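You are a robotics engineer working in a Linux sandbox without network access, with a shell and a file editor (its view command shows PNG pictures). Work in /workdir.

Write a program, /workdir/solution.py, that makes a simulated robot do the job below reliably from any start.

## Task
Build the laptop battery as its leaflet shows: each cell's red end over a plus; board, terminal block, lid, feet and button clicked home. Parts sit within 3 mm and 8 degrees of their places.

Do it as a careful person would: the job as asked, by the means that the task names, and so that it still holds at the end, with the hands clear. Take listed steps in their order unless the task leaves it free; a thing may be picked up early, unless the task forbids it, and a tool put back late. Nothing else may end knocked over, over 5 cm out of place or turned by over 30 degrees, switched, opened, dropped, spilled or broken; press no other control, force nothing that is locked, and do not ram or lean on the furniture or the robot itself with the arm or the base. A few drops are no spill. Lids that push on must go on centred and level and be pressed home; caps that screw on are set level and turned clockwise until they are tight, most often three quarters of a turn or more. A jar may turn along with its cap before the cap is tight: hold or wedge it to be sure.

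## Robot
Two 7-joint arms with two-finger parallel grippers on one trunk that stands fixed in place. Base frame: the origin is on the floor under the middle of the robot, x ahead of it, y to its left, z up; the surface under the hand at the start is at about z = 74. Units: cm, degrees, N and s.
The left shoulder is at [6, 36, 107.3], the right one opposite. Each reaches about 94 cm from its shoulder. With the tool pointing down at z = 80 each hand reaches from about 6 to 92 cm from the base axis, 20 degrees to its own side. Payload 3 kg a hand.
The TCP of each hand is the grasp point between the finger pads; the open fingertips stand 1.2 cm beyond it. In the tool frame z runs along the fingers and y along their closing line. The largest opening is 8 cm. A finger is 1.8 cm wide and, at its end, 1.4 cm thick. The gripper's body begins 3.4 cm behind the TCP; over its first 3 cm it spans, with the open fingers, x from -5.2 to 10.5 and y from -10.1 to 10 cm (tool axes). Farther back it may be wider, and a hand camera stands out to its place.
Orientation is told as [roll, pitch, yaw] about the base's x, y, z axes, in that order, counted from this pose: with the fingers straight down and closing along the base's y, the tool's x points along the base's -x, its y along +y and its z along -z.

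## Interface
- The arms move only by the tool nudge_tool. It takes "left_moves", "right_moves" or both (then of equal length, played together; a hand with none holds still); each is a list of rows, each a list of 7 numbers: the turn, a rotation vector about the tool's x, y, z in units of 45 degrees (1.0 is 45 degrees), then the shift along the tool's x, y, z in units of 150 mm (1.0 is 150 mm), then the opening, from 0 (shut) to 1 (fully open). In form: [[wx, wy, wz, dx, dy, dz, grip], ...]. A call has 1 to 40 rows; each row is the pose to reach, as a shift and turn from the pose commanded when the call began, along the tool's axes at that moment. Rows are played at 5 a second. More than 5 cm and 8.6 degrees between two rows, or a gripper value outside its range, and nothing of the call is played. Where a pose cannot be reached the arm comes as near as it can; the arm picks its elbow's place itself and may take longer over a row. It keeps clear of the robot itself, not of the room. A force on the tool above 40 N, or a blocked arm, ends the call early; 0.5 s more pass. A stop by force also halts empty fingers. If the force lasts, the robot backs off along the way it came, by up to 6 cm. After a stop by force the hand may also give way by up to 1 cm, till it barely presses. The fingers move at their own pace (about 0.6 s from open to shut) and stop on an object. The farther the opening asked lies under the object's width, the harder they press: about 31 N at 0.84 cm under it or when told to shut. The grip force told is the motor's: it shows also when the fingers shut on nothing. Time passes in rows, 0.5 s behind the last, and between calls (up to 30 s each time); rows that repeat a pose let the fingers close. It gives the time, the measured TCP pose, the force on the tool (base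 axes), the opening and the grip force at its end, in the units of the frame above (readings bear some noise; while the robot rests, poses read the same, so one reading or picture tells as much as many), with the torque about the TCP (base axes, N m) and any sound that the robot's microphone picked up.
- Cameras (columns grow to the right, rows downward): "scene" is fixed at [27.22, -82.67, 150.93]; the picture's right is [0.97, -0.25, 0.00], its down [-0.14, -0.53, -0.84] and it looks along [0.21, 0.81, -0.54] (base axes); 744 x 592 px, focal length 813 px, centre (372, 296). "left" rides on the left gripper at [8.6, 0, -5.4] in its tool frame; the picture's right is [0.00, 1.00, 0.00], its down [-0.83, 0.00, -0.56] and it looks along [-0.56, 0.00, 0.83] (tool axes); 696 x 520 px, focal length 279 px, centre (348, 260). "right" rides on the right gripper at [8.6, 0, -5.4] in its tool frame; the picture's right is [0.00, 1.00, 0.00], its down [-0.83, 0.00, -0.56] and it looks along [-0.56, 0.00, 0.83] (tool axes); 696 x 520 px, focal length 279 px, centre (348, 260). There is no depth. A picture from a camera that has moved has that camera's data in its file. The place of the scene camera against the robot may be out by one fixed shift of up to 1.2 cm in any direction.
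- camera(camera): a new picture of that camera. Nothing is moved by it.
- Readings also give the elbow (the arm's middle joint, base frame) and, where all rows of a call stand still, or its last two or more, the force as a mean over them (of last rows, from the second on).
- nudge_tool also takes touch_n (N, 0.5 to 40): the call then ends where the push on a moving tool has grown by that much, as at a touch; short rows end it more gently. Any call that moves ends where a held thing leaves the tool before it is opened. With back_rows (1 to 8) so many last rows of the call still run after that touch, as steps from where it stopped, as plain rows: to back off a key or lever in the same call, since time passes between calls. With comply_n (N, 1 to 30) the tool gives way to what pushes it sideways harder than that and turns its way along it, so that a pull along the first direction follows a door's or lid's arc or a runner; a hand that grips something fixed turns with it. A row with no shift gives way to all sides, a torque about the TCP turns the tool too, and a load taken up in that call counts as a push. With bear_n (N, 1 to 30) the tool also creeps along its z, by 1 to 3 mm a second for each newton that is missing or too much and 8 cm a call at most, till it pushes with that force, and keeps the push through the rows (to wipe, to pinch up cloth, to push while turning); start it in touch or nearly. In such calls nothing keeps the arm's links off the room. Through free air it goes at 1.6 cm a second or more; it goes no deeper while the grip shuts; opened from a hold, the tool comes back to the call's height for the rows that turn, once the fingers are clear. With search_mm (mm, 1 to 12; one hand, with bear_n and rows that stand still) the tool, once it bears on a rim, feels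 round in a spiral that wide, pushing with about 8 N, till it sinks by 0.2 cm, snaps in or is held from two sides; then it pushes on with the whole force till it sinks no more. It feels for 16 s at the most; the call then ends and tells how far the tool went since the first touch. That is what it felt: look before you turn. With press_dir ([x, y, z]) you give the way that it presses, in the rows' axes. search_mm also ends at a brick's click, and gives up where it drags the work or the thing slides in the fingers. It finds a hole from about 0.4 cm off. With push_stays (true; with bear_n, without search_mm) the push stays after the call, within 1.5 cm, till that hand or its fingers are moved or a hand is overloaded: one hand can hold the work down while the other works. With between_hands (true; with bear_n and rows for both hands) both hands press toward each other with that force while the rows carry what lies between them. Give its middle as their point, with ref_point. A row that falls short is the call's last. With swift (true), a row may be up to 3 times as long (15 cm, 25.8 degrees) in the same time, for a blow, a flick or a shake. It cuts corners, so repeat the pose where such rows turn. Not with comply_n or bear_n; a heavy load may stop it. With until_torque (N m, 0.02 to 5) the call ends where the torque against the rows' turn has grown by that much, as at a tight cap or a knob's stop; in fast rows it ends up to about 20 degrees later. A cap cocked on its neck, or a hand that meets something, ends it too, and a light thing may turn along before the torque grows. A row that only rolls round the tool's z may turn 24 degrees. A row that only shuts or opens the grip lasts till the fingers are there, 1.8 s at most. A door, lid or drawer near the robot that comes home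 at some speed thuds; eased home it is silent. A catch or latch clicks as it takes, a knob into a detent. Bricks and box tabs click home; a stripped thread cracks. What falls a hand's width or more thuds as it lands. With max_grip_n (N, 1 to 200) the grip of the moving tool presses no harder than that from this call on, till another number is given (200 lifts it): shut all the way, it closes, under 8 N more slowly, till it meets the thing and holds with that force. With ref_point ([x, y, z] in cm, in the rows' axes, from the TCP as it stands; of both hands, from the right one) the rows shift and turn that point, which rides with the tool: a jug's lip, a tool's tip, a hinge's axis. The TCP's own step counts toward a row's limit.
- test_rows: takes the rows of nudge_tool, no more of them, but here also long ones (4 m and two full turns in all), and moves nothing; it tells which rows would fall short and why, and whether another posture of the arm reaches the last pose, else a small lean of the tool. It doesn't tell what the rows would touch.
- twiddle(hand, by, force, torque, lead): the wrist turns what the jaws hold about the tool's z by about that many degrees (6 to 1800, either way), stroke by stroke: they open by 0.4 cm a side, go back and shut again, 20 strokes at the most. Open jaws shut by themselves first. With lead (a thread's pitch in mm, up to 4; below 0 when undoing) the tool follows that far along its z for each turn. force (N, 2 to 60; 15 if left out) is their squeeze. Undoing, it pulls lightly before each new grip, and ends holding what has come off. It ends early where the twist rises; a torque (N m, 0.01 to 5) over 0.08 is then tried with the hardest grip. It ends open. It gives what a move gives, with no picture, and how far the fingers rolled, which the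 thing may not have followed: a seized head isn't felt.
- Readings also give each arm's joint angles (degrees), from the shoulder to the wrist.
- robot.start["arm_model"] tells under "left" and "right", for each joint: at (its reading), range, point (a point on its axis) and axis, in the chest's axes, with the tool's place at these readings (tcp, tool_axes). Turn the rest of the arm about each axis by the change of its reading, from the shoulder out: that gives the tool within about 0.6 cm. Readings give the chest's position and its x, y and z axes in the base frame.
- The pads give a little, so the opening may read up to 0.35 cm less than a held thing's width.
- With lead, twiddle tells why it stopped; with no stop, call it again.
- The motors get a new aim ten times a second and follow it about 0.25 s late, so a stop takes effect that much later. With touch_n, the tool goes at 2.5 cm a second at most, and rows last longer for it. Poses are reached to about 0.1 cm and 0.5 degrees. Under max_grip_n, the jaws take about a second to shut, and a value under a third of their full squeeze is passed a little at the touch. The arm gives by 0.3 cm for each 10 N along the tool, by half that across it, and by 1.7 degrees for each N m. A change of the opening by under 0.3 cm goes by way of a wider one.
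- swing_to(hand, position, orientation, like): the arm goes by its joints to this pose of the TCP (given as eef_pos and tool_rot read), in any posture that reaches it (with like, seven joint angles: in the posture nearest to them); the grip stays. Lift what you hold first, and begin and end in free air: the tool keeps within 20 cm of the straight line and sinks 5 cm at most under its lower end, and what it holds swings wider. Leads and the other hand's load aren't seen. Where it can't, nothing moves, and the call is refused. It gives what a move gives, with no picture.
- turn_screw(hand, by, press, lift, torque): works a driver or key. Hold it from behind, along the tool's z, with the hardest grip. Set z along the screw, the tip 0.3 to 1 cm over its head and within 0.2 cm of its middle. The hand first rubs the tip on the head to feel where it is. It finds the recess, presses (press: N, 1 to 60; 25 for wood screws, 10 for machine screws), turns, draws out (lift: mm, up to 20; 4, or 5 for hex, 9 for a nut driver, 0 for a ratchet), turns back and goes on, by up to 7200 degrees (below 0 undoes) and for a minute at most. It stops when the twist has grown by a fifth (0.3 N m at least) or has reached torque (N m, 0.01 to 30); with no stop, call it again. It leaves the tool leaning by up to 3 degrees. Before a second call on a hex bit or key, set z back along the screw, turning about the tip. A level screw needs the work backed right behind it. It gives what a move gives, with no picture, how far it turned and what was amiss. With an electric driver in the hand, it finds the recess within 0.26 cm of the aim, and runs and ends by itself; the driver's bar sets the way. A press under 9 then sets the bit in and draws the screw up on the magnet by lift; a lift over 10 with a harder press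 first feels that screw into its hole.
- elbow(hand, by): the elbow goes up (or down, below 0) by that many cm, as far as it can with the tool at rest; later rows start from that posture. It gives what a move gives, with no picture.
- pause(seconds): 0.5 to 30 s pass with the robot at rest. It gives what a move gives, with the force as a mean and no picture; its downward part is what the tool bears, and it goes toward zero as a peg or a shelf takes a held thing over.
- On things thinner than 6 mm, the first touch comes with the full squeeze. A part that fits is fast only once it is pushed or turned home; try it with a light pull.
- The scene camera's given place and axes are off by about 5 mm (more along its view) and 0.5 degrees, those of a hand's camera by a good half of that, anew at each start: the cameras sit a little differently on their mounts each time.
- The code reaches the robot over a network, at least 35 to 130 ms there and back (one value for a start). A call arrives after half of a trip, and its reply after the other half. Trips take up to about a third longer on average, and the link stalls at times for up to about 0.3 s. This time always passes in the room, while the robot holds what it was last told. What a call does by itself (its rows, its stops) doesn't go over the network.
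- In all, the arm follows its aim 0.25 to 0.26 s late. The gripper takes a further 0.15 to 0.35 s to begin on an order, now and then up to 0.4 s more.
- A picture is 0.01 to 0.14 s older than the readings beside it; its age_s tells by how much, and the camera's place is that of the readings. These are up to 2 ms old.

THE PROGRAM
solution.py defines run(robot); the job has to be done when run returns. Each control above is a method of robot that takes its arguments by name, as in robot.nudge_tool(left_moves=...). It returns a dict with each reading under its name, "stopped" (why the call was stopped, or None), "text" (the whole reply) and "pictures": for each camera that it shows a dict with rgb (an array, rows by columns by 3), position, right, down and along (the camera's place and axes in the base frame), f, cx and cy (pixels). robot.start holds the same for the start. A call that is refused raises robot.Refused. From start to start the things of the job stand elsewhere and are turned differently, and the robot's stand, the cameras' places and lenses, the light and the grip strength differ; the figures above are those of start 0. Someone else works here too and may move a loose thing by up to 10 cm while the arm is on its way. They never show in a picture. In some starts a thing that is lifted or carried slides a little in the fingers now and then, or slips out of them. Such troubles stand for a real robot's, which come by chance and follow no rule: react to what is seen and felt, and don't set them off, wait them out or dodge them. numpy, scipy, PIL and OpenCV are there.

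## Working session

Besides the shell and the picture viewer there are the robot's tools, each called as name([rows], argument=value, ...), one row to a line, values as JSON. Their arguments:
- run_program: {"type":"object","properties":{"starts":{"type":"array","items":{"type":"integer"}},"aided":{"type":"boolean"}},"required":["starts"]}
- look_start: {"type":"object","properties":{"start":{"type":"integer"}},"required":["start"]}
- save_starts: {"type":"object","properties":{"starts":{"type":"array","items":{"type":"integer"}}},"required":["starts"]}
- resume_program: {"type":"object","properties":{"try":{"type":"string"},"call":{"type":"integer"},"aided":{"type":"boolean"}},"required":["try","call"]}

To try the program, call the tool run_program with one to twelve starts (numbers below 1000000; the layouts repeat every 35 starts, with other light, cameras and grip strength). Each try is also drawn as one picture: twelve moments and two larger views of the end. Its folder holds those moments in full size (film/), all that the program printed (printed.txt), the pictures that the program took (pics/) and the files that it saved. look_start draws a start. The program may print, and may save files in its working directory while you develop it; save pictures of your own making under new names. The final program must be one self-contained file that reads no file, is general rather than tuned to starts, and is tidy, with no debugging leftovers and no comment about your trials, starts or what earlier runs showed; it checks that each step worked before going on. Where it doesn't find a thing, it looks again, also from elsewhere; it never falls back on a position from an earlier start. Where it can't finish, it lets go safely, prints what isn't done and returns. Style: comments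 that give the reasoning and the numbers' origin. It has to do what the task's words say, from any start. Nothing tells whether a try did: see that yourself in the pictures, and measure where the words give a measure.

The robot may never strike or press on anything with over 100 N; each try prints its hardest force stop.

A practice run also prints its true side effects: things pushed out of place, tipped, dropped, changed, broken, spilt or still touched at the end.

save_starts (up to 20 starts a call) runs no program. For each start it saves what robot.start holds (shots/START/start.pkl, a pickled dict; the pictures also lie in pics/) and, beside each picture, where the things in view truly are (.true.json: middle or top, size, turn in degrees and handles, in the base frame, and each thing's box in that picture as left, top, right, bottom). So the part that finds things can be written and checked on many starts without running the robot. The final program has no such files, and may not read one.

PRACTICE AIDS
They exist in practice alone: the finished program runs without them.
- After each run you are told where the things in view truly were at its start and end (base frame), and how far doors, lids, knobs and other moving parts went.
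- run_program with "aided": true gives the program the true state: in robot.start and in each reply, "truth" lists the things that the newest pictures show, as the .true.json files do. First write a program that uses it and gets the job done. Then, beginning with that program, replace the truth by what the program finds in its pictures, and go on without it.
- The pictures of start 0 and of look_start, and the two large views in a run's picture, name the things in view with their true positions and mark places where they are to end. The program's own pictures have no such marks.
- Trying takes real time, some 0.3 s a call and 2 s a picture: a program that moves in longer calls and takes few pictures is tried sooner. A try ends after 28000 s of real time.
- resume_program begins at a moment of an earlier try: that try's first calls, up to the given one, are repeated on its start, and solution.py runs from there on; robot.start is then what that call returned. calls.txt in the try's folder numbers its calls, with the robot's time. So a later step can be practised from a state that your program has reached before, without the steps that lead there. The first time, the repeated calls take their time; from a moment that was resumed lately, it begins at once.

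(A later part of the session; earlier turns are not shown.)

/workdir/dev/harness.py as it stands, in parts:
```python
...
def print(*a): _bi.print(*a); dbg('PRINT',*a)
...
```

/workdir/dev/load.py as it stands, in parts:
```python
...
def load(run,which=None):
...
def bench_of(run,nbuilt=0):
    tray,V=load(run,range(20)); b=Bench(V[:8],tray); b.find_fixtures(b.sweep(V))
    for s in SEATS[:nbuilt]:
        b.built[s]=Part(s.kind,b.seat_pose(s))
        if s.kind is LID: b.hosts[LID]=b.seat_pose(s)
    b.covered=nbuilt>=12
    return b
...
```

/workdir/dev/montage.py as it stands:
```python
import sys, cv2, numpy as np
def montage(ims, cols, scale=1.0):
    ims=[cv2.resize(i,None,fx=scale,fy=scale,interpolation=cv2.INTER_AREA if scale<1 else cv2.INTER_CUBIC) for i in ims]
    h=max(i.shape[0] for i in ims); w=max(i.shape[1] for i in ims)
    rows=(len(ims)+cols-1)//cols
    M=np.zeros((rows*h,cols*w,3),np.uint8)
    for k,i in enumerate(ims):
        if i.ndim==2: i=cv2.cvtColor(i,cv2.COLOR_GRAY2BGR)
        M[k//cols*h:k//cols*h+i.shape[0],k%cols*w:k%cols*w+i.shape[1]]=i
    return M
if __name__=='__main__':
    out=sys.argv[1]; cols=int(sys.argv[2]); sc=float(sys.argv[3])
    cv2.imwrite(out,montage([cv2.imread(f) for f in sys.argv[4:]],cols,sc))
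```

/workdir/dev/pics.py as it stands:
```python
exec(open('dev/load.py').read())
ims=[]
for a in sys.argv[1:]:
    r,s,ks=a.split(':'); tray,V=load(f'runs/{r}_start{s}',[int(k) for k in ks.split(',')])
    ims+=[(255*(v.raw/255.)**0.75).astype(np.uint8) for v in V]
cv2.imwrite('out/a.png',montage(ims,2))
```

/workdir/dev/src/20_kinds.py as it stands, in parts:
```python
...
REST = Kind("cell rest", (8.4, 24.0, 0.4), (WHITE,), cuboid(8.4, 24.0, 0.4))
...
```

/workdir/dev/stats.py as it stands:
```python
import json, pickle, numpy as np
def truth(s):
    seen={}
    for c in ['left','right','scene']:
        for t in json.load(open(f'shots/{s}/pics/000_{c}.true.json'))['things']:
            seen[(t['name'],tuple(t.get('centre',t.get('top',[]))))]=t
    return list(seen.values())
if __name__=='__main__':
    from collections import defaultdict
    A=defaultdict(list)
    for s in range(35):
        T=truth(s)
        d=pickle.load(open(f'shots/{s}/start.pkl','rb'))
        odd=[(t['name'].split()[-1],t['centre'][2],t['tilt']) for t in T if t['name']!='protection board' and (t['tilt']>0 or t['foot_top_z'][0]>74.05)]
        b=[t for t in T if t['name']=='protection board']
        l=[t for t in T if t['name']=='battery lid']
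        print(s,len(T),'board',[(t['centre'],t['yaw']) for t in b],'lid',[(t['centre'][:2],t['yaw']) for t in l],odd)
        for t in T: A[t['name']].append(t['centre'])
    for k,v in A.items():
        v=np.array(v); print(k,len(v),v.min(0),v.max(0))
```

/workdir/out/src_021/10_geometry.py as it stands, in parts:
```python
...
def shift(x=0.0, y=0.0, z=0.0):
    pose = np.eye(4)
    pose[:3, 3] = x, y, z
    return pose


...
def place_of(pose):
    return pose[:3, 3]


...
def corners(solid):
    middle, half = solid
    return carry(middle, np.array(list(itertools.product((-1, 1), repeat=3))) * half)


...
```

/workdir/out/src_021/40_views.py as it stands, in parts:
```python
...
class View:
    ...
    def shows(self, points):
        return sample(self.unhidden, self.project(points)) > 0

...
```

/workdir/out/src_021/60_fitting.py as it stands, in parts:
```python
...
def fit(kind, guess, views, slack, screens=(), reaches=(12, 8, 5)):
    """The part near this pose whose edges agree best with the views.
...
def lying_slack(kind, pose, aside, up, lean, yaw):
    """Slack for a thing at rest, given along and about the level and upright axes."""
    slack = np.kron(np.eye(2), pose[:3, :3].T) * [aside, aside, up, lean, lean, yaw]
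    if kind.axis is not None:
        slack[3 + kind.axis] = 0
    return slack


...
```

run_program(starts=[105,106,109,110,111,112,114,117,120,121,127,134], aided=true)

```text
start 105: the program ran to its end; ended at 720 s after 432 calls; force stops 0; side effects: none; picture: runs/025_start105/film.png
truly, at the start (base frame, cm): battery cell middle [47.8, 43.6, 74.9], turned 77.0 degrees; battery cell middle [79.1, 46.6, 74.9], turned -14.0 degrees; battery cell middle [67.1, 38.0, 74.9], turned -34.0 degrees; battery cell middle [43.3, 34.8, 74.9], turned 123.0 degrees; battery cell middle [84.0, 53.7, 74.9], turned -155.0 degrees; battery cell middle [69.2, 47.3, 75.3], turned -73.0 degrees; contact plate middle [55.9, 37.1, 74.9], turned -46.0 degrees; contact plate middle [75.4, 37.4, 74.9], turned -103.0 degrees; contact plate middle [43.4, 24.0, 74.9], turned 152.0 degrees; contact plate middle [54.3, 8.5, 74.9], turned -115.0 degrees; protection board middle [51.2, 15.5, 75.4], turned -90.0 degrees; terminal block middle [46.6, 5.0, 75.2], turned -151.0 degrees; battery lid middle [76.7, 17.4, 74.9], turned -89.0 degrees; battery foot middle [70.4, 21.7, 74.5], turned -115.0 degrees; battery foot middle [53.2, -5.2, 74.5], turned 62.0 degrees; release button middle [58.1, 1.8, 74.6], turned -174.0 degrees
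truly, at the end (base frame, cm): terminal block middle [63.7, 8.1, 76.3], turned -90.0 degrees; battery lid middle [63.7, 20.5, 76.9], turned -90.0 degrees; battery foot middle [63.7, 12.1, 77.8], turned -101.0 degrees; battery foot middle [63.7, 31.3, 77.8], turned 62.0 degrees; release button middle [63.7, 26.7, 77.9], turned -90.0 degrees; slotted stand middle [51.2, 23.5, 74.6], turned -90.0 degrees; cell rest middle [63.2, 45.0, 74.3], turned -90.0 degrees
The battery is built.

start 106: the program ran to its end; ended at 884 s after 517 calls; force stops 0; side effects: none; picture: runs/025_start106/film.png
truly, at the start (base frame, cm): battery cell middle [84.0, 36.1, 74.9], turned 92.0 degrees; battery cell middle [42.7, 49.2, 74.9], turned -167.0 degrees; battery cell middle [65.1, 28.6, 74.9], turned 106.0 degrees; battery cell middle [72.1, 44.6, 74.9], turned -83.0 degrees; battery cell middle [62.3, 49.7, 74.9], turned 93.0 degrees; battery cell middle [55.3, 49.5, 74.9], turned -15.0 degrees; contact plate middle [54.0, -7.2, 74.9], turned -16.0 degrees; contact plate middle [41.4, 2.4, 74.9], turned -96.0 degrees; contact plate middle [42.4, 33.3, 74.9], turned -143.0 degrees; contact plate middle [61.6, 36.9, 75.5], turned 105.0 degrees; protection board middle [46.2, 10.5, 75.4], turned -90.0 degrees; terminal block middle [70.3, -4.7, 75.2], turned 93.0 degrees; battery lid middle [73.2, 20.5, 74.9], turned 96.0 degrees; battery foot middle [47.2, 32.3, 74.5], turned 133.0 degrees; battery foot middle [62.7, -10.5, 74.5], turned 139.0 degrees; release button middle [52.2, 21.2, 74.6], turned 43.0 degrees
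truly, at the end (base frame, cm): terminal block middle [58.7, 3.1, 76.3], turned 90.0 degrees; battery lid middle [58.7, 15.5, 76.9], turned -90.0 degrees; battery foot middle [58.7, 7.1, 77.8], turned 155.0 degrees; slotted stand middle [46.2, 18.4, 74.6], turned -90.0 degrees; battery shell middle [58.7, 15.5, 75.4], turned -90.0 degrees
Looking again, as the cell is no longer where it was.
The battery is built.

start 109: the program ran to its end; ended at 983 s after 585 calls; force stops 0; side effects: none; picture: runs/025_start109/film.png
truly, at the start (base frame, cm): battery cell middle [38.6, 50.0, 74.9], turned 85.0 degrees; battery cell middle [28.9, 22.5, 74.9], turned -103.0 degrees; battery cell middle [28.6, 39.0, 74.9], turned 93.0 degrees; battery cell middle [69.5, 42.8, 74.9], turned 131.0 degrees; battery cell middle [51.6, 33.1, 74.9], turned 11.0 degrees; battery cell middle [61.8, 23.1, 74.9], turned 36.0 degrees; contact plate middle [40.8, -3.8, 74.9], turned -166.0 degrees; contact plate middle [31.7, 7.6, 74.9], turned -5.0 degrees; contact plate middle [38.8, 32.1, 74.9], turned -140.0 degrees; contact plate middle [28.7, 0.1, 74.9], turned 179.0 degrees; protection board middle [38.0, 8.3, 75.4], turned -91.0 degrees; terminal block middle [60.5, 30.4, 75.2], turned -111.0 degrees; battery lid middle [60.1, 2.7, 74.9], turned 95.0 degrees; battery foot middle [55.2, 24.0, 74.5], turned -106.0 degrees; battery foot middle [47.8, -13.9, 74.5], turned 173.0 degrees; release button middle [53.5, -4.3, 74.6], turned -102.0 degrees
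truly, at the end (base frame, cm): terminal block middle [48.7, 3.1, 76.3], turned -90.0 degrees; battery lid middle [48.8, 15.5, 76.9], turned -90.0 degrees; battery foot middle [48.8, 7.1, 77.8], turned -90.0 degrees; battery foot middle [48.7, 26.3, 77.8], turned 172.0 degrees; release button middle [48.7, 21.7, 77.9], turned -90.0 degrees; cell rest middle [48.2, 40.0, 74.3], turned -90.0 degrees; battery shell middle [48.8, 15.5, 75.4], turned -90.0 degrees; slotted stand middle [38.1, 16.3, 74.6], turned -91.0 degrees; parts stand middle [46.2, -76.0, 74.7], turned -90.0 degrees; battery leaflet middle [78.8, 13.9, 87.3], turned -87.0 degrees
Looking again, as the cell has turned too far in the fingers.
Looking again, as the hand did not rise (stopped in row 2 (left hand): the arm was blocked; the commanded pose is now the measured one).
Looking again, as the hand did not rise (stopped in row 2 (left hand): the arm was blocked; the commanded pose is now the measured one).
Looking again, as the hand did not arrive (stopped in row 2 (left hand): the held thing left the tool; the commanded pose is now the measured one).
Looking again, as the hand did not arrive (stopped in row 2 (left hand): the held thing left the tool; the commanded pose is now the measured one).
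The battery is built.

start 110: the program ran to its end; ended at 789 s after 452 calls; force stops 1, the hardest at 40 N; side effects: none; picture: runs/025_start110/film.png
truly, at the start (base frame, cm): battery cell middle [38.6, 35.8, 74.9], turned 171.0 degrees; battery cell middle [58.4, 46.1, 75.2], turned 102.0 degrees; battery cell middle [74.5, 44.9, 74.9], turned 111.0 degrees; battery cell middle [49.8, 50.0, 74.9], turned -34.0 degrees; battery cell middle [64.6, 50.0, 74.9], turned 86.0 degrees; battery cell middle [40.8, 45.4, 74.9], turned -170.0 degrees; contact plate middle [60.5, 38.7, 75.3], turned 155.0 degrees; contact plate middle [44.8, 29.7, 75.4], turned -105.0 degrees; contact plate middle [72.6, -10.7, 74.9], turned 49.0 degrees; contact plate middle [64.3, 34.0, 74.9], turned 97.0 degrees; protection board middle [43.5, 12.4, 75.4], turned -90.0 degrees; terminal block middle [45.5, -4.8, 75.2], turned -92.0 degrees; battery lid middle [73.5, 16.8, 74.9], turned -90.0 degrees; battery foot middle [55.2, -3.8, 74.5], turned 40.0 degrees; battery foot middle [72.5, -0.1, 74.5], turned 90.0 degrees; release button middle [51.5, 0.2, 74.6], turned 131.0 degrees
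truly, at the end (base frame, cm): terminal block middle [58.7, 3.1, 76.3], turned -90.0 degrees; battery lid middle [58.7, 15.5, 76.9], turned -90.0 degrees; battery foot middle [58.7, 7.1, 77.8], turned 40.0 degrees; battery foot middle [58.8, 26.3, 77.8], turned 90.0 degrees; release button middle [58.8, 21.7, 77.9], turned 90.0 degrees; slotted stand middle [43.5, 20.4, 74.6], turned -90.0 degrees; cell rest middle [58.2, 40.0, 74.3], turned -90.0 degrees
Looking at the room again: the leaflet is not in view.
Looking again, as the hand did not arrive (stopped in row 10 (left hand): the held thing left the tool; the commanded pose is now the measured one).
Looking again, as the hand did not arrive (stopped in row 11 (left hand): the held thing left the tool; the commanded pose is now the measured one).
The battery is built.

start 111: the program ran to its end; ended at 971 s after 542 calls; force stops 0; side effects: none; picture: runs/025_start111/film.png
truly, at the start (base frame, cm): battery cell middle [45.0, 29.5, 74.9], turned 112.0 degrees; battery cell middle [48.5, 43.8, 74.9], turned -133.0 degrees; battery cell middle [63.5, 50.4, 74.9], turned -179.0 degrees; battery cell middle [86.0, 39.0, 74.9], turned -98.0 degrees; battery cell middle [73.3, 49.9, 74.9], turned -16.0 degrees; battery cell middle [79.4, 33.7, 74.9], turned -107.0 degrees; contact plate middle [53.3, 5.1, 74.9], turned 88.0 degrees; contact plate middle [58.5, 34.2, 74.9], turned 100.0 degrees; contact plate middle [65.9, -7.1, 74.9], turned -66.0 degrees; contact plate middle [47.7, -6.6, 74.9], turned -42.0 degrees; protection board middle [53.6, 13.6, 75.4], turned -92.0 degrees; terminal block middle [55.0, -2.8, 75.2], turned -110.0 degrees; battery lid middle [74.1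, 14.1, 74.9], turned -90.0 degrees; battery foot middle [47.5, -0.7, 74.5], turned 73.0 degrees; battery foot middle [75.9, -6.1, 74.5], turned 22.0 degrees; release button middle [71.5, -8.3, 74.6], turned -25.0 degrees
truly, at the end (base frame, cm): terminal block middle [63.7, 3.1, 76.3], turned -89.0 degrees; battery lid middle [63.7, 15.5, 76.9], turned -90.0 degrees; battery foot middle [63.8, 26.3, 77.8], turned 73.0 degrees; battery foot middle [63.7, 7.1, 77.8], turned 37.0 degrees; release button middle [63.8, 21.7, 77.9], turned -91.0 degrees; slotted stand middle [53.9, 21.6, 74.6], turned -92.0 degrees; battery shell middle [63.7, 15.5, 75.4], turned -90.0 degrees; cell rest middle [63.4, 40.5, 74.3], turned -89.0 degrees
Looking again, as the hand did not arrive (stopped in row 3 (left hand): the held thing left the tool; the commanded pose is now the measured one).
Looking again, as the hand did not arrive (stopped in row 7 (left hand): the held thing left the tool; the commanded pose is now the measured one).
The battery is built.

start 112: the program ran to its end; ended at 826 s after 469 calls; force stops 0; side effects: none; picture: runs/025_start112/film.png
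truly, at the start (base frame, cm): battery cell middle [44.0, 32.0, 74.9], turned -96.0 degrees; battery cell middle [44.3, 40.4, 74.9], turned 55.0 degrees; battery cell middle [44.0, 22.0, 74.9], turned -1.0 degrees; battery cell middle [84.0, 39.9, 74.9], turned 51.0 degrees; battery cell middle [56.6, 48.7, 74.9], turned -3.0 degrees; battery cell middle [51.2, 32.5, 74.9], turned -17.0 degrees; contact plate middle [48.1, 2.0, 74.9], turned -48.0 degrees; contact plate middle [74.6, 29.2, 74.9], turned 84.0 degrees; contact plate middle [46.5, 48.3, 74.9], turned -34.0 degrees; contact plate middle [60.1, 42.5, 75.5], turned 136.0 degrees; protection board middle [52.6, 10.0, 75.4], turned -93.0 degrees; terminal block middle [62.2, -11.0, 75.2], turned 114.0 degrees; battery lid middle [75.8, 9.9, 74.9], turned -83.0 degrees; battery foot middle [43.5, 5.4, 74.5], turned -81.0 degrees; battery foot middle [66.4, -1.5, 74.5], turned 114.0 degrees; release button middle [55.0, -7.2, 74.6], turned -93.0 degrees
truly, at the end (base frame, cm): terminal block middle [63.7, 3.1, 76.3], turned 90.0 degrees; battery lid middle [63.7, 15.5, 76.9], turned -90.0 degrees; battery foot middle [63.7, 26.3, 77.8], turned -66.0 degrees; battery foot middle [63.7, 7.1, 77.8], turned 129.0 degrees; release button middle [63.7, 21.7, 77.9], turned -90.0 degrees; cell rest middle [64.1, 41.2, 74.3], turned -93.0 degrees; slotted stand middle [53.0, 18.0, 74.6], turned -93.0 degrees; battery shell middle [63.7, 15.5, 75.4], turned -90.0 degrees
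Looking again, as the hand did not arrive (stopped in row 2 (left hand): the held thing left the tool; the commanded pose is now the measured one).
The battery is built.

start 114: the program ran to its end; ended at 802 s after 477 calls; force stops 0; side effects: none; picture: runs/025_start114/film.png
truly, at the start (base frame, cm): battery cell middle [42.4, 25.9, 74.9], turned 66.0 degrees; battery cell middle [73.3, 34.6, 74.9], turned 161.0 degrees; battery cell middle [48.6, 42.5, 74.9], turned 154.0 degrees; battery cell middle [49.1, 54.0, 74.9], turned -13.0 degrees; battery cell middle [85.8, 45.0, 74.9], turned 148.0 degrees; battery cell middle [65.5, 44.8, 75.3], turned -160.0 degrees; contact plate middle [56.0, 8.6, 74.9], turned -31.0 degrees; contact plate middle [48.2, 35.4, 74.9], turned 148.0 degrees; contact plate middle [69.7, 47.9, 75.3], turned 89.0 degrees; contact plate middle [60.0, -4.6, 74.9], turned -125.0 degrees; protection board middle [51.2, 15.5, 75.4], turned -90.0 degrees; terminal block middle [55.1, 0.8, 75.2], turned -137.0 degrees; battery lid middle [77.9, 14.6, 74.9], turned -86.0 degrees; battery foot middle [71.1, 28.2, 74.5], turned -54.0 degrees; battery foot middle [65.3, -5.9, 74.5], turned 23.0 degrees; release button middle [46.0, 8.3, 74.6], turned -44.0 degrees
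truly, at the end (base frame, cm): terminal block middle [63.7, 8.1, 76.3], turned -90.0 degrees; battery lid middle [63.7, 20.5, 76.9], turned -90.0 degrees; battery foot middle [63.7, 12.1, 77.8], turned -69.0 degrees; battery foot middle [63.8, 31.3, 77.8], turned 6.0 degrees; release button middle [63.7, 26.7, 77.9], turned -90.0 degrees; slotted stand middle [51.2, 23.5, 74.6], turned -90.0 degrees; battery shell middle [63.7, 20.5, 75.4], turned -90.0 degrees; cell rest middle [67.2, 44.6, 74.3], turned -90.0 degrees
Looking again, as the hand did not rise (stopped in row 6 (left hand): the held thing left the tool; the commanded pose is now the measured one).
The battery is built.

start 117: the program ran to its end; ended at 976 s after 548 calls; force stops 0; side effects: none; picture: runs/025_start117/film.png
truly, at the start (base frame, cm): battery cell middle [59.5, 54.6, 74.9], turned 38.0 degrees; battery cell middle [45.3, 38.6, 74.9], turned -15.0 degrees; battery cell middle [63.3, 38.5, 75.1], turned -32.0 degrees; battery cell middle [50.0, 53.4, 74.9], turned 35.0 degrees; battery cell middle [67.9, 56.2, 74.9], turned 163.0 degrees; battery cell middle [74.8, 50.5, 75.1], turned 82.0 degrees; contact plate middle [49.6, 3.0, 74.9], turned -132.0 degrees; contact plate middle [75.8, 27.9, 74.9], turned -68.0 degrees; contact plate middle [75.2, 41.0, 74.7], turned -29.0 degrees; contact plate middle [51.0, 8.9, 74.9], turned -134.0 degrees; protection board middle [51.8, 16.1, 75.4], turned -88.0 degrees; terminal block middle [43.2, 30.5, 75.2], turned 128.0 degrees; battery lid middle [74.4, 8.3, 74.9], turned 82.0 degrees; battery foot middle [50.9, -6.2, 74.5], turned -120.0 degrees; battery foot middle [57.8, 35.1, 74.5], turned 9.0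 degrees; release button middle [60.0, -4.8, 74.6], turned -136.0 degrees
truly, at the end (base frame, cm): terminal block middle [63.7, 8.1, 76.3], turned 90.0 degrees; battery lid middle [63.7, 20.5, 76.9], turned -90.0 degrees; battery foot middle [63.7, 12.1, 77.8], turned 9.0 degrees; slotted stand middle [51.7, 24.1, 74.6], turned -88.0 degrees; battery shell middle [63.7, 20.5, 75.4], turned -90.0 degrees
Looking again, as the hand did not arrive (stopped in row 7 (left hand): the held thing left the tool; the commanded pose is now the measured one).
The battery is built.

start 120: the program ran to its end; ended at 911 s after 541 calls; force stops 0; side effects: none; picture: runs/025_start120/film.png
truly, at the start (base frame, cm): battery cell middle [71.0, 60.2, 74.9], turned -50.0 degrees; battery cell middle [57.2, 50.0, 75.3], turned 90.0 degrees; battery cell middle [77.4, 45.6, 74.9], turned 85.0 degrees; battery cell middle [62.2, 50.9, 75.4], turned -123.0 degrees; battery cell middle [45.6, 59.7, 74.9], turned -158.0 degrees; battery cell middle [46.4, 41.2, 74.9], turned 87.0 degrees; contact plate middle [44.4, 52.0, 74.9], turned 65.0 degrees; contact plate middle [52.0, 41.4, 74.9], turned 122.0 degrees; contact plate middle [48.3, 7.1, 74.9], turned -152.0 degrees; contact plate middle [44.0, 14.1, 74.9], turned 128.0 degrees; protection board middle [52.7, 15.3, 75.4], turned -86.0 degrees; terminal block middle [51.8, -0.1, 75.2], turned -18.0 degrees; battery lid middle [74.3, 25.7, 74.9], turned -89.0 degrees; battery foot middle [54.4, 9.7, 74.5], turned 103.0 degrees; battery foot middle [63.3, 1.3, 74.5], turned -118.0 degrees; release button middle [56.2, 3.5, 74.6], turned -77.0 degrees
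truly, at the end (base frame, cm): terminal block middle [63.7, 13.1, 76.3], turned -90.0 degrees; battery lid middle [63.7, 25.5, 76.9], turned -90.0 degrees; battery foot middle [63.7, 17.1, 77.8], turned -133.0 degrees; slotted stand middle [52.1, 23.3, 74.6], turned -86.0 degrees; battery shell middle [63.7, 25.5, 75.4], turned -90.0 degrees
The battery is built.

start 121: the program ran to its end; ended at 727 s after 427 calls; force stops 0; side effects: none; picture: runs/025_start121/film.png
truly, at the start (base frame, cm): battery cell middle [63.9, 60.5, 74.9], turned 18.0 degrees; battery cell middle [40.0, 51.7, 74.9], turned -159.0 degrees; battery cell middle [40.5, 38.7, 74.9], turned 93.0 degrees; battery cell middle [65.5, 42.6, 74.9], turned 165.0 degrees; battery cell middle [54.3, 44.7, 75.2], turned -114.0 degrees; battery cell middle [43.4, 46.1, 75.2], turned -3.0 degrees; contact plate middle [46.1, 7.3, 74.9], turned -126.0 degrees; contact plate middle [60.5, -0.5, 74.9], turned -121.0 degrees; contact plate middle [41.5, 1.1, 74.9], turned 154.0 degrees; contact plate middle [40.2, 19.2, 74.9], turned 125.0 degrees; protection board middle [47.6, 20.8, 75.4], turned -95.0 degrees; terminal block middle [59.5, 4.5, 75.2], turned 164.0 degrees; battery lid middle [69.8, 27.1, 74.9], turned -92.0 degrees; battery foot middle [70.4, 9.4, 74.5], turned 85.0 degrees; battery foot middle [80.1, 10.8, 74.5], turned 3.0 degrees; release button middle [46.1, 13.5, 74.6], turned -87.0 degrees
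truly, at the end (base frame, cm): terminal block middle [58.8, 13.1, 76.3], turned 90.0 degrees; battery lid middle [58.8, 25.5, 76.9], turned -90.0 degrees; battery foot middle [58.8, 36.3, 77.8], turned 84.0 degrees; battery foot middle [58.7, 17.1, 77.8], turned 2.0 degrees; release button middle [58.8, 31.7, 77.9], turned -90.0 degrees; cell rest middle [57.3, 49.7, 74.3], turned -89.0 degrees; slotted stand middle [48.3, 28.8, 74.6], turned -95.0 degrees; battery shell middle [58.8, 25.5, 75.4], turned -90.0 degrees
The battery is built.

start 127: the program ran to its end; ended at 928 s after 536 calls; force stops 0; side effects: none; picture: runs/025_start127/film.png
truly, at the start (base frame, cm): battery cell middle [43.8, 42.6, 74.9], turned -156.0 degrees; battery cell middle [66.1, 53.5, 74.9], turned -51.0 degrees; battery cell middle [82.6, 44.0, 74.9], turned 77.0 degrees; battery cell middle [51.6, 37.0, 75.2], turned 48.0 degrees; battery cell middle [86.1, 54.2, 74.9], turned -51.0 degrees; battery cell middle [47.0, 52.3, 74.9], turned -126.0 degrees; contact plate middle [57.8, 17.6, 74.9], turned -168.0 degrees; contact plate middle [51.5, -1.9, 74.9], turned -131.0 degrees; contact plate middle [60.0, 44.0, 75.5], turned 58.0 degrees; contact plate middle [62.6, 0.0, 74.9], turned -112.0 degrees; protection board middle [50.4, 9.5, 75.4], turned -88.0 degrees; terminal block middle [48.9, -9.8, 75.2], turned 37.0 degrees; battery lid middle [78.0, 19.5, 74.9], turned -100.0 degrees; battery foot middle [43.4, 21.4, 74.5], turned -85.0 degrees; battery foot middle [50.3, 4.5, 74.5], turned -83.0 degrees; release button middle [46.0, 32.3, 74.6], turned -92.0 degrees
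truly, at the end (base frame, cm): terminal block middle [63.7, 8.1, 76.3], turned 90.0 degrees; battery lid middle [63.7, 20.5, 76.9], turned -90.0 degrees; battery foot middle [63.7, 12.1, 77.8], turned -103.0 degrees; battery foot middle [63.8, 31.3, 77.8], turned -81.0 degrees; release button middle [63.8, 26.7, 77.9], turned -90.0 degrees; cell rest middle [62.6, 42.6, 74.3], turned -90.0 degrees
Looking again, as the hand did not arrive (stopped in row 2 (left hand): the held thing left the tool; the commanded pose is now the measured one).
Looking again, as the hand did not arrive (stopped in row 10 (left hand): the held thing left the tool; the commanded pose is now the measured one).
Looking again, as the hand did not arrive (stopped in row 16 (left hand): the held thing left the tool; the commanded pose is now the measured one).
The battery is built.

start 134: the program ran to its end; ended at 716 s after 428 calls; force stops 0; side effects: none; picture: runs/025_start134/film.png
truly, at the start (base frame, cm): battery cell middle [44.9, 45.3, 74.9], turned 49.0 degrees; battery cell middle [44.5, 55.0, 74.9], turned -2.0 degrees; battery cell middle [71.5, 53.1, 75.4], turned 63.0 degrees; battery cell middle [61.4, 46.8, 75.3], turned -98.0 degrees; battery cell middle [49.6, 35.6, 74.9], turned -9.0 degrees; battery cell middle [82.8, 51.9, 74.9], turned -48.0 degrees; contact plate middle [51.5, 55.0, 75.2], turned -173.0 degrees; contact plate middle [74.6, 40.3, 74.9], turned 27.0 degrees; contact plate middle [46.3, 7.5, 74.9], turned 118.0 degrees; contact plate middle [44.0, 14.5, 74.9], turned -168.0 degrees; protection board middle [51.7, 13.7, 75.4], turned -93.0 degrees; terminal block middle [57.3, -0.2, 75.2], turned 107.0 degrees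; battery lid middle [77.1, 21.3, 74.9], turned 85.0 degrees; battery foot middle [52.7, -0.2, 74.5], turned -140.0 degrees; battery foot middle [56.0, 6.1, 74.5], turned 26.0 degrees; release button middle [66.7, 7.4, 74.6], turned 64.0 degrees
truly, at the end (base frame, cm): terminal block middle [63.7, 13.1, 76.3], turned 90.0 degrees; battery lid middle [63.7, 25.5, 76.9], turned -90.0 degrees; battery foot middle [63.8, 36.3, 77.8], turned -140.0 degrees; battery foot middle [63.6, 17.1, 77.8], turned 25.0 degrees; release button middle [63.7, 31.7, 77.9], turned 90.0 degrees; cell rest middle [63.3, 49.6, 74.3], turned -87.0 degrees
The battery is built.
```

```bash
cd /workdir; python dev/check.py 025
```

```text
025_start105 seen 12 worst [0.16 0.  ] own 0.09 snap 6 pop 0 thud 0 searches 1 boardtries 1 setbacks 0 ['REAL 900 cpu 19']
025_start106 seen 12 worst [0.13 0.  ] own 0.15 snap 6 pop 0 thud 0 searches 0 boardtries 1 setbacks 1 ['REAL 1093 cpu 32']
025_start109 seen 12 worst [0.13 1.  ] own 0.19 snap 6 pop 0 thud 0 searches 4 boardtries 1 setbacks 5 ['REAL 1259 cpu 39']
025_start110 seen 12 worst [0.19 0.  ] own 0.13 snap 6 pop 0 thud 0 searches 1 boardtries 1 setbacks 2 ['REAL 988 cpu 24']
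025_start111 seen 12 worst [0.15 1.  ] own 0.16 snap 6 pop 0 thud 0 searches 1 boardtries 1 setbacks 2 ['REAL 1151 cpu 24']
025_start112 seen 12 worst [0.11 0.  ] own 0.12 snap 6 pop 0 thud 0 searches 2 boardtries 1 setbacks 1 ['REAL 1004 cpu 22']
025_start114 seen 12 worst [0.19 1.  ] own 0.17 snap 6 pop 0 thud 0 searches 0 boardtries 1 setbacks 1 ['REAL 1035 cpu 19']
025_start117 seen 12 worst [0.17 0.  ] own 0.16 snap 6 pop 0 thud 0 searches 2 boardtries 1 setbacks 1 ['REAL 1149 cpu 24']
025_start120 seen 12 worst [0.16 2.  ] own 0.13 snap 6 pop 0 thud 0 searches 7 boardtries 5 setbacks 0 ['REAL 1165 cpu 23']
025_start121 seen 12 worst [0.18 1.  ] own 0.13 snap 6 pop 0 thud 0 searches 2 boardtries 1 setbacks 0 ['REAL 916 cpu 17']
025_start127 seen 12 worst [0.18 0.  ] own 0.14 snap 6 pop 0 thud 0 searches 0 boardtries 1 setbacks 3 ['REAL 1107 cpu 27']
025_start134 seen 12 worst [0.16 1.  ] own 0.16 snap 6 pop 0 thud 0 searches 2 boardtries 1 setbacks 0 ['REAL 972 cpu 29']
```

```bash
cd /workdir && cat > dev/moved.py <<'EOF'
"""moved.py RUNS: between which calls the cell rest / stand / leaflet moved (aided)"""
import json,glob,sys,numpy as np
for r in sys.argv[1:]:
  for run in sorted(glob.glob('runs/%s_*'%r)):
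    last={}
    for m in map(json.loads,open(run+'/views.jsonl')):
        for t in m['truth'] or []:
            if t['name'] in('cell rest','slotted stand','battery leaflet'):
                c=np.array(t['centre']); o=last.get(t['name'])
                if o and np.linalg.norm(c-o[1])>0.35: print(run[5:],t['name'],'calls',o[0],m['n'],(c-o[1]).round(1))
                last[t['name']]=(m['n'],c)
EOF
python dev/moved.py 017 018 019 020 021 023 025
```

```text
(no output)
```

```bash
cd /workdir && python -c "
import json
print({t['name'] for m in map(json.loads,open('runs/025_start114/views.jsonl')) for t in m['truth'] or []})"; grep -n "PLAN" runs/025_start114/log.txt | head -16; ls runs/025_start114
```

```text
{'battery lid', 'protection board', 'release button', 'battery foot', 'battery cell', 'contact plate', 'terminal block'}
50:PLAN contact plate True 0.0 [69.78 47.78 76.63  3.1  -0.09  0.   -0.5 ] 0.48
82:PLAN contact plate True 0.25 [ 59.97  -4.58  76.23  -0.1   -0.02   0.   -35.19] 0.48
114:PLAN contact plate True 0.36 [  56.01    8.62   76.22   -0.11   -0.      0.   -121.5 ] 0.48
144:PLAN contact plate True 0.25 [  48.2    35.42   76.24    0.01    0.01    0.   -121.67] 0.48
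174:PLAN cell True 1.19 [42.37 25.9  75.32  0.   -0.1   0.   65.79] 1.8
207:PLAN cell True 1.24 [ 73.35  34.58  75.32   0.     0.06   0.   -18.69] 1.8
236:PLAN cell True 1.43 [ 48.72  42.52  75.36   0.    -0.06   0.   -26.03] 1.8
269:PLAN cell True 1.96 [  65.52   44.83   75.93   -0.     -0.05    0.   -159.89] 1.8
304:PLAN cell False 0.58 [ 85.87  44.99  75.44   0.    -6.97   0.   -31.92] 1.8
334:PLAN cell True 1.37 [  55.63   -8.55   75.36    0.      0.05    0.   -211.71] 1.8
362:PLAN cell False 2.58 [ 49.11  53.89  75.65  -0.02 -31.     0.    77.05] 6.5
394:PLAN cell True 1.23 [  55.73   -8.47   75.31   -0.     -0.01    0.   -223.15] 1.8
422:PLAN board True 0.0 [ 51.16  15.52  76.77  -0.01  -0.15   0.   -89.93] 4.4
456:PLAN terminal block True 0.26 [  55.11    0.78   76.5    -0.01   -0.1     0.   -136.77] 3.6
510:PLAN lid True 5.27 [77.54 20.8  76.47  0.01 -0.14  0.    3.58] 2.62
539:PLAN foot True 0.04 [ 65.22  -5.85  75.53   0.    -0.01   0.   -90.16] 1.6
cal.npz
calls.txt
film
film.png
log.txt
pics
printed.txt
solution.py
views.jsonl
```

View /workdir/runs/025_start114/film.png

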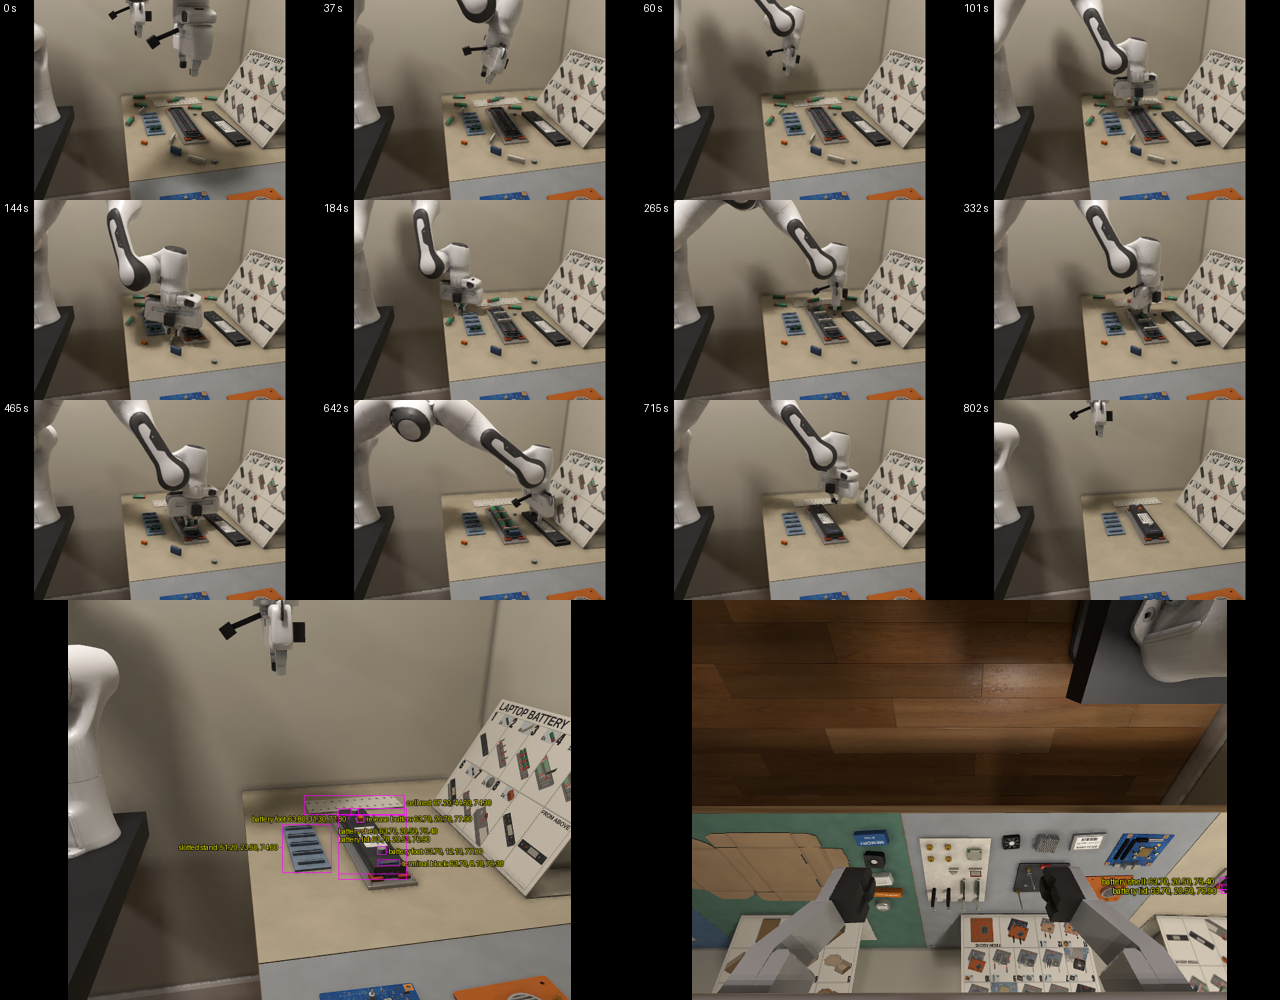

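```bash
cd /workdir && cat > dev/moved.py <<'EOF'
"""moved.py RUN START: where the cell rest is in each picture"""
exec(open('dev/load.py').read())
for s in sys.argv[2:]:
    run='runs/%s_start%s'%(sys.argv[1],s)
    b=bench_of(run); rest=b.trivets[0][0].copy(); rest[2,3]=b.frame[2,3]+0.2; r0=rest.copy()
    ns=[json.loads(l)['n'] for l in open(run+'/views.jsonl')]; lastn=0
    for k in range(20,min(len(ns),90)):
        v=load(run,[k])[1][0]
        if v.shows(corners((rest,REST.half))).mean()<0.45 or norm(v.eye-place_of(rest))>30: continue
        f=max((fit(REST,rest@shift(dx,dy),[v],lying_slack(REST,rest,0.5,0,0,1.5)) for dx,dy in [(0,0),(0,2),(0,-2),(0,4),(0,-4),(1.2,0),(-1.2,0),(2.4,0),(-2.4,0)]),key=lambda p:p.support-0.03*norm(p.place-place_of(rest)))
        if f.support>0.4:
            if norm(f.place-place_of(rest))>0.45: print(s,'calls',lastn,ns[k],'pic',k,f.place-place_of(r0),round(f.support,2)); rest=f.pose
            lastn=ns[k]
EOF
OMP_NUM_THREADS=1 python dev/moved.py 025 114 127 112
```

```text
(no output)
```

```bash
cd /workdir && grep -E "pic |PLAN|PRINT" runs/025_start114/log.txt | sed -n 20,75p | awk '{ if ($1==".") printf "%s:%s ",$2,$4; else print "\n"$0}' | cut -c1-110; python dev/pics.py 025:114:20,41,44,52,53,57
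```

```text
45:19 
PLAN contact plate True 0.0 [69.78 47.78 76.63  3.1  -0.09  0.   -0.5 ] 0.48
47:20 55:21 65:22 
PLAN contact plate True 0.25 [ 59.97  -4.58  76.23  -0.1   -0.02   0.   -35.19] 0.48
71:23 78:24 88:25 
PLAN contact plate True 0.36 [  56.01    8.62   76.22   -0.11   -0.      0.   -121.5 ] 0.48
93:26 99:27 109:28 
PLAN contact plate True 0.25 [  48.2    35.42   76.24    0.01    0.01    0.   -121.67] 0.48
114:29 120:30 130:31 
PLAN cell True 1.19 [42.37 25.9  75.32  0.   -0.1   0.   65.79] 1.8
135:32 143:33 154:34 
PLAN cell True 1.24 [ 73.35  34.58  75.32   0.     0.06   0.   -18.69] 1.8
159:35 167:36 173:37 
PLAN cell True 1.43 [ 48.72  42.52  75.36   0.    -0.06   0.   -26.03] 1.8
179:38 186:39 197:40 
PLAN cell True 1.96 [  65.52   44.83   75.93   -0.     -0.05    0.   -159.89] 1.8
205:41 214:42 224:43 
PLAN cell False 0.58 [ 85.87  44.99  75.44   0.    -6.97   0.   -31.92] 1.8
229:44 245:45 247:46 249:47 251:48 
PLAN cell True 1.37 [  55.63   -8.55   75.36    0.      0.05    0.   -211.71] 1.8
254:49 261:50 267:51 
PLAN cell False 2.58 [ 49.11  53.89  75.65  -0.02 -31.     0.    77.05] 6.5
274:52 291:53 293:54 295:55 297:56 
PLAN cell True 1.23 [  55.73   -8.47   75.31   -0.     -0.01    0.   -223.15] 1.8
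299:57 306:58 313:59 
PLAN board True 0.0 [ 51.16  15.52  76.77  -0.01  -0.15   0.   -89.93] 4.4
318:60 326:61 
```

View /workdir/out/a.png

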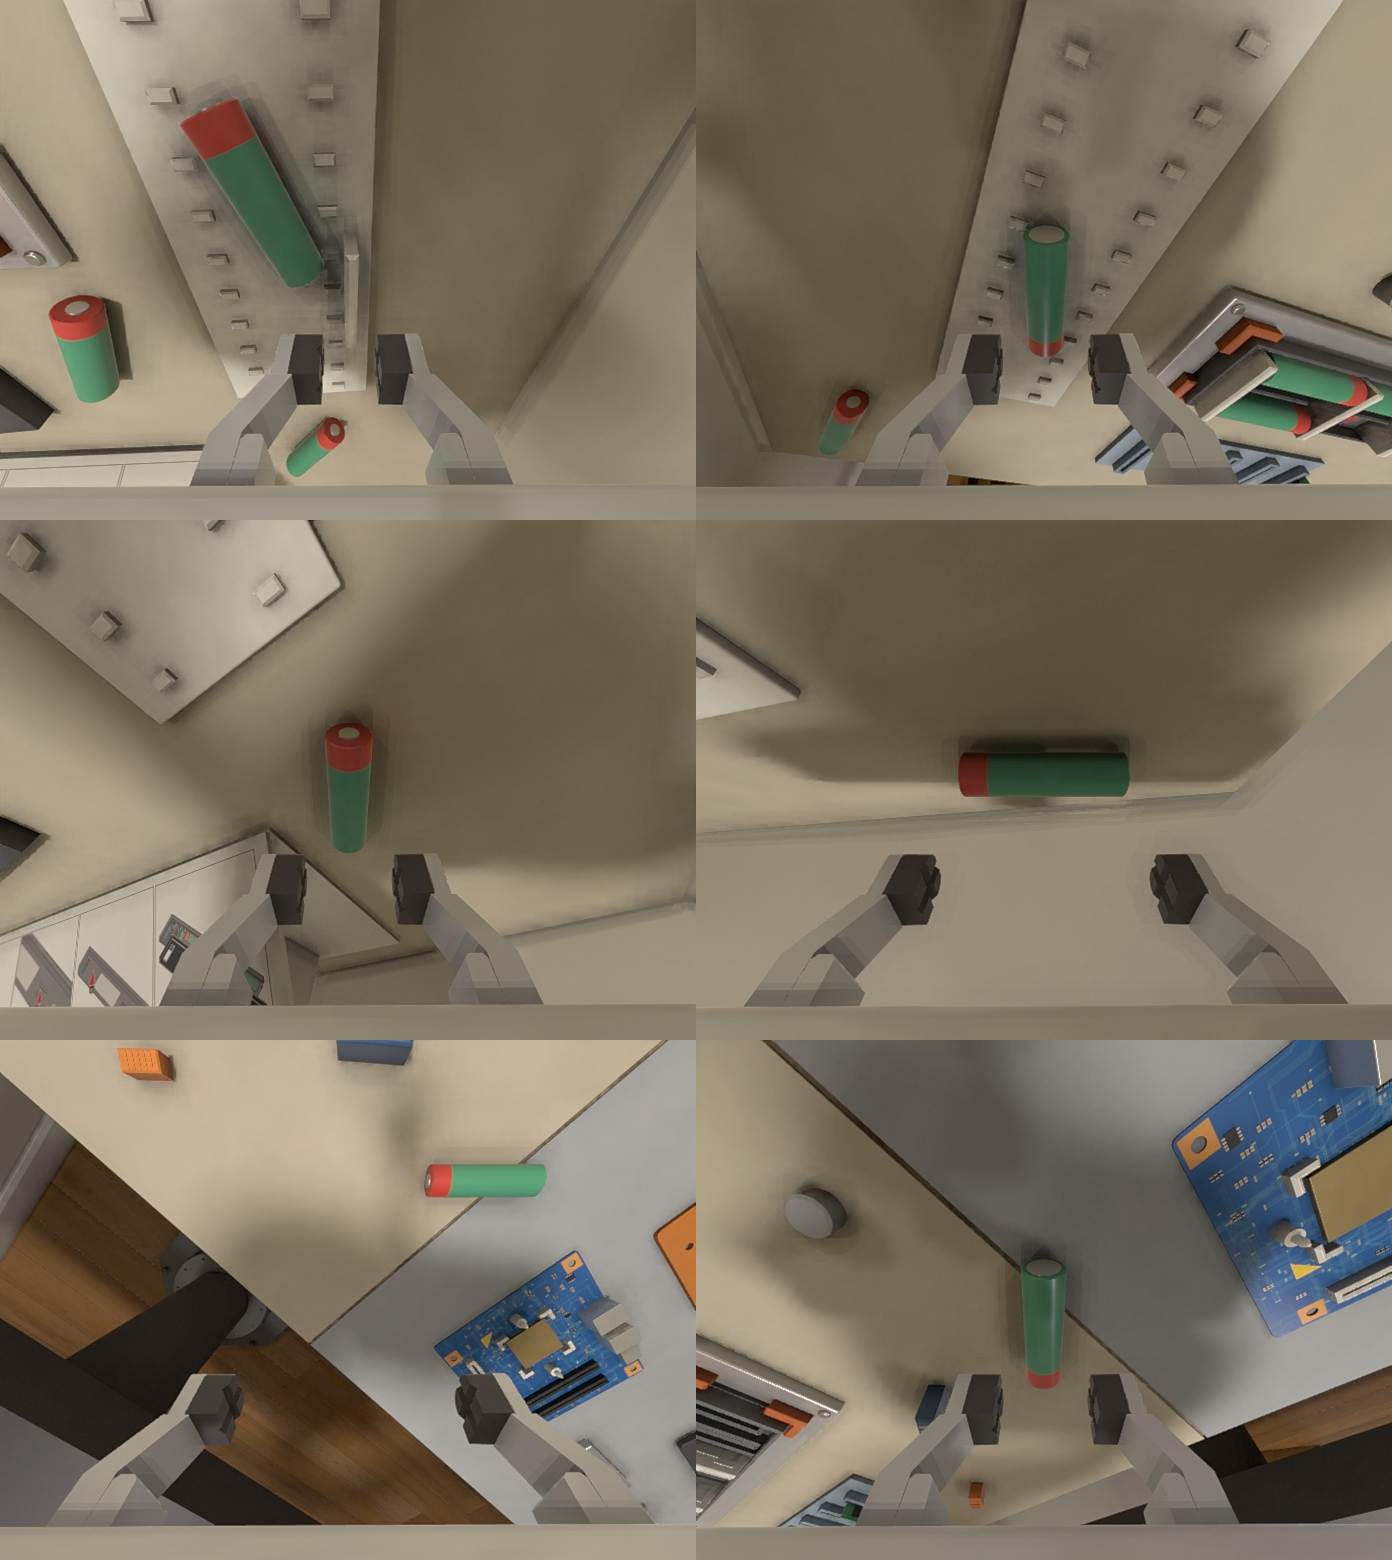

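```bash
cd /workdir && ls runs/025_start114/film | head -14; python - <<'EOF'
import cv2,glob,numpy as np
rows=[]
for s in (114,127):
    fs=sorted(glob.glob('runs/025_start%d/film/*'%s))[:12]
    ims=[]
    for f in fs:
        im=cv2.imread(f); h,w=im.shape[:2]; c=im[int(.46*h):int(.58*h),int(.36*w):int(.8*w)].copy(); c=cv2.resize(c,(440,95)); cv2.putText(c,f.split('/')[-1][:14],(2,12),0,0.4,(0,0,255),1); ims.append(c)
    rows.append(np.vstack(ims))
cv2.imwrite('out/a.png',np.hstack(rows))
EOF
```

```text
00_0s.png
01_37s.png
02_60s.png
03_101s.png
04_144s.png
05_184s.png
06_265s.png
07_332s.png
08_465s.png
09_642s.png
10_715s.png
11_802s.png
```

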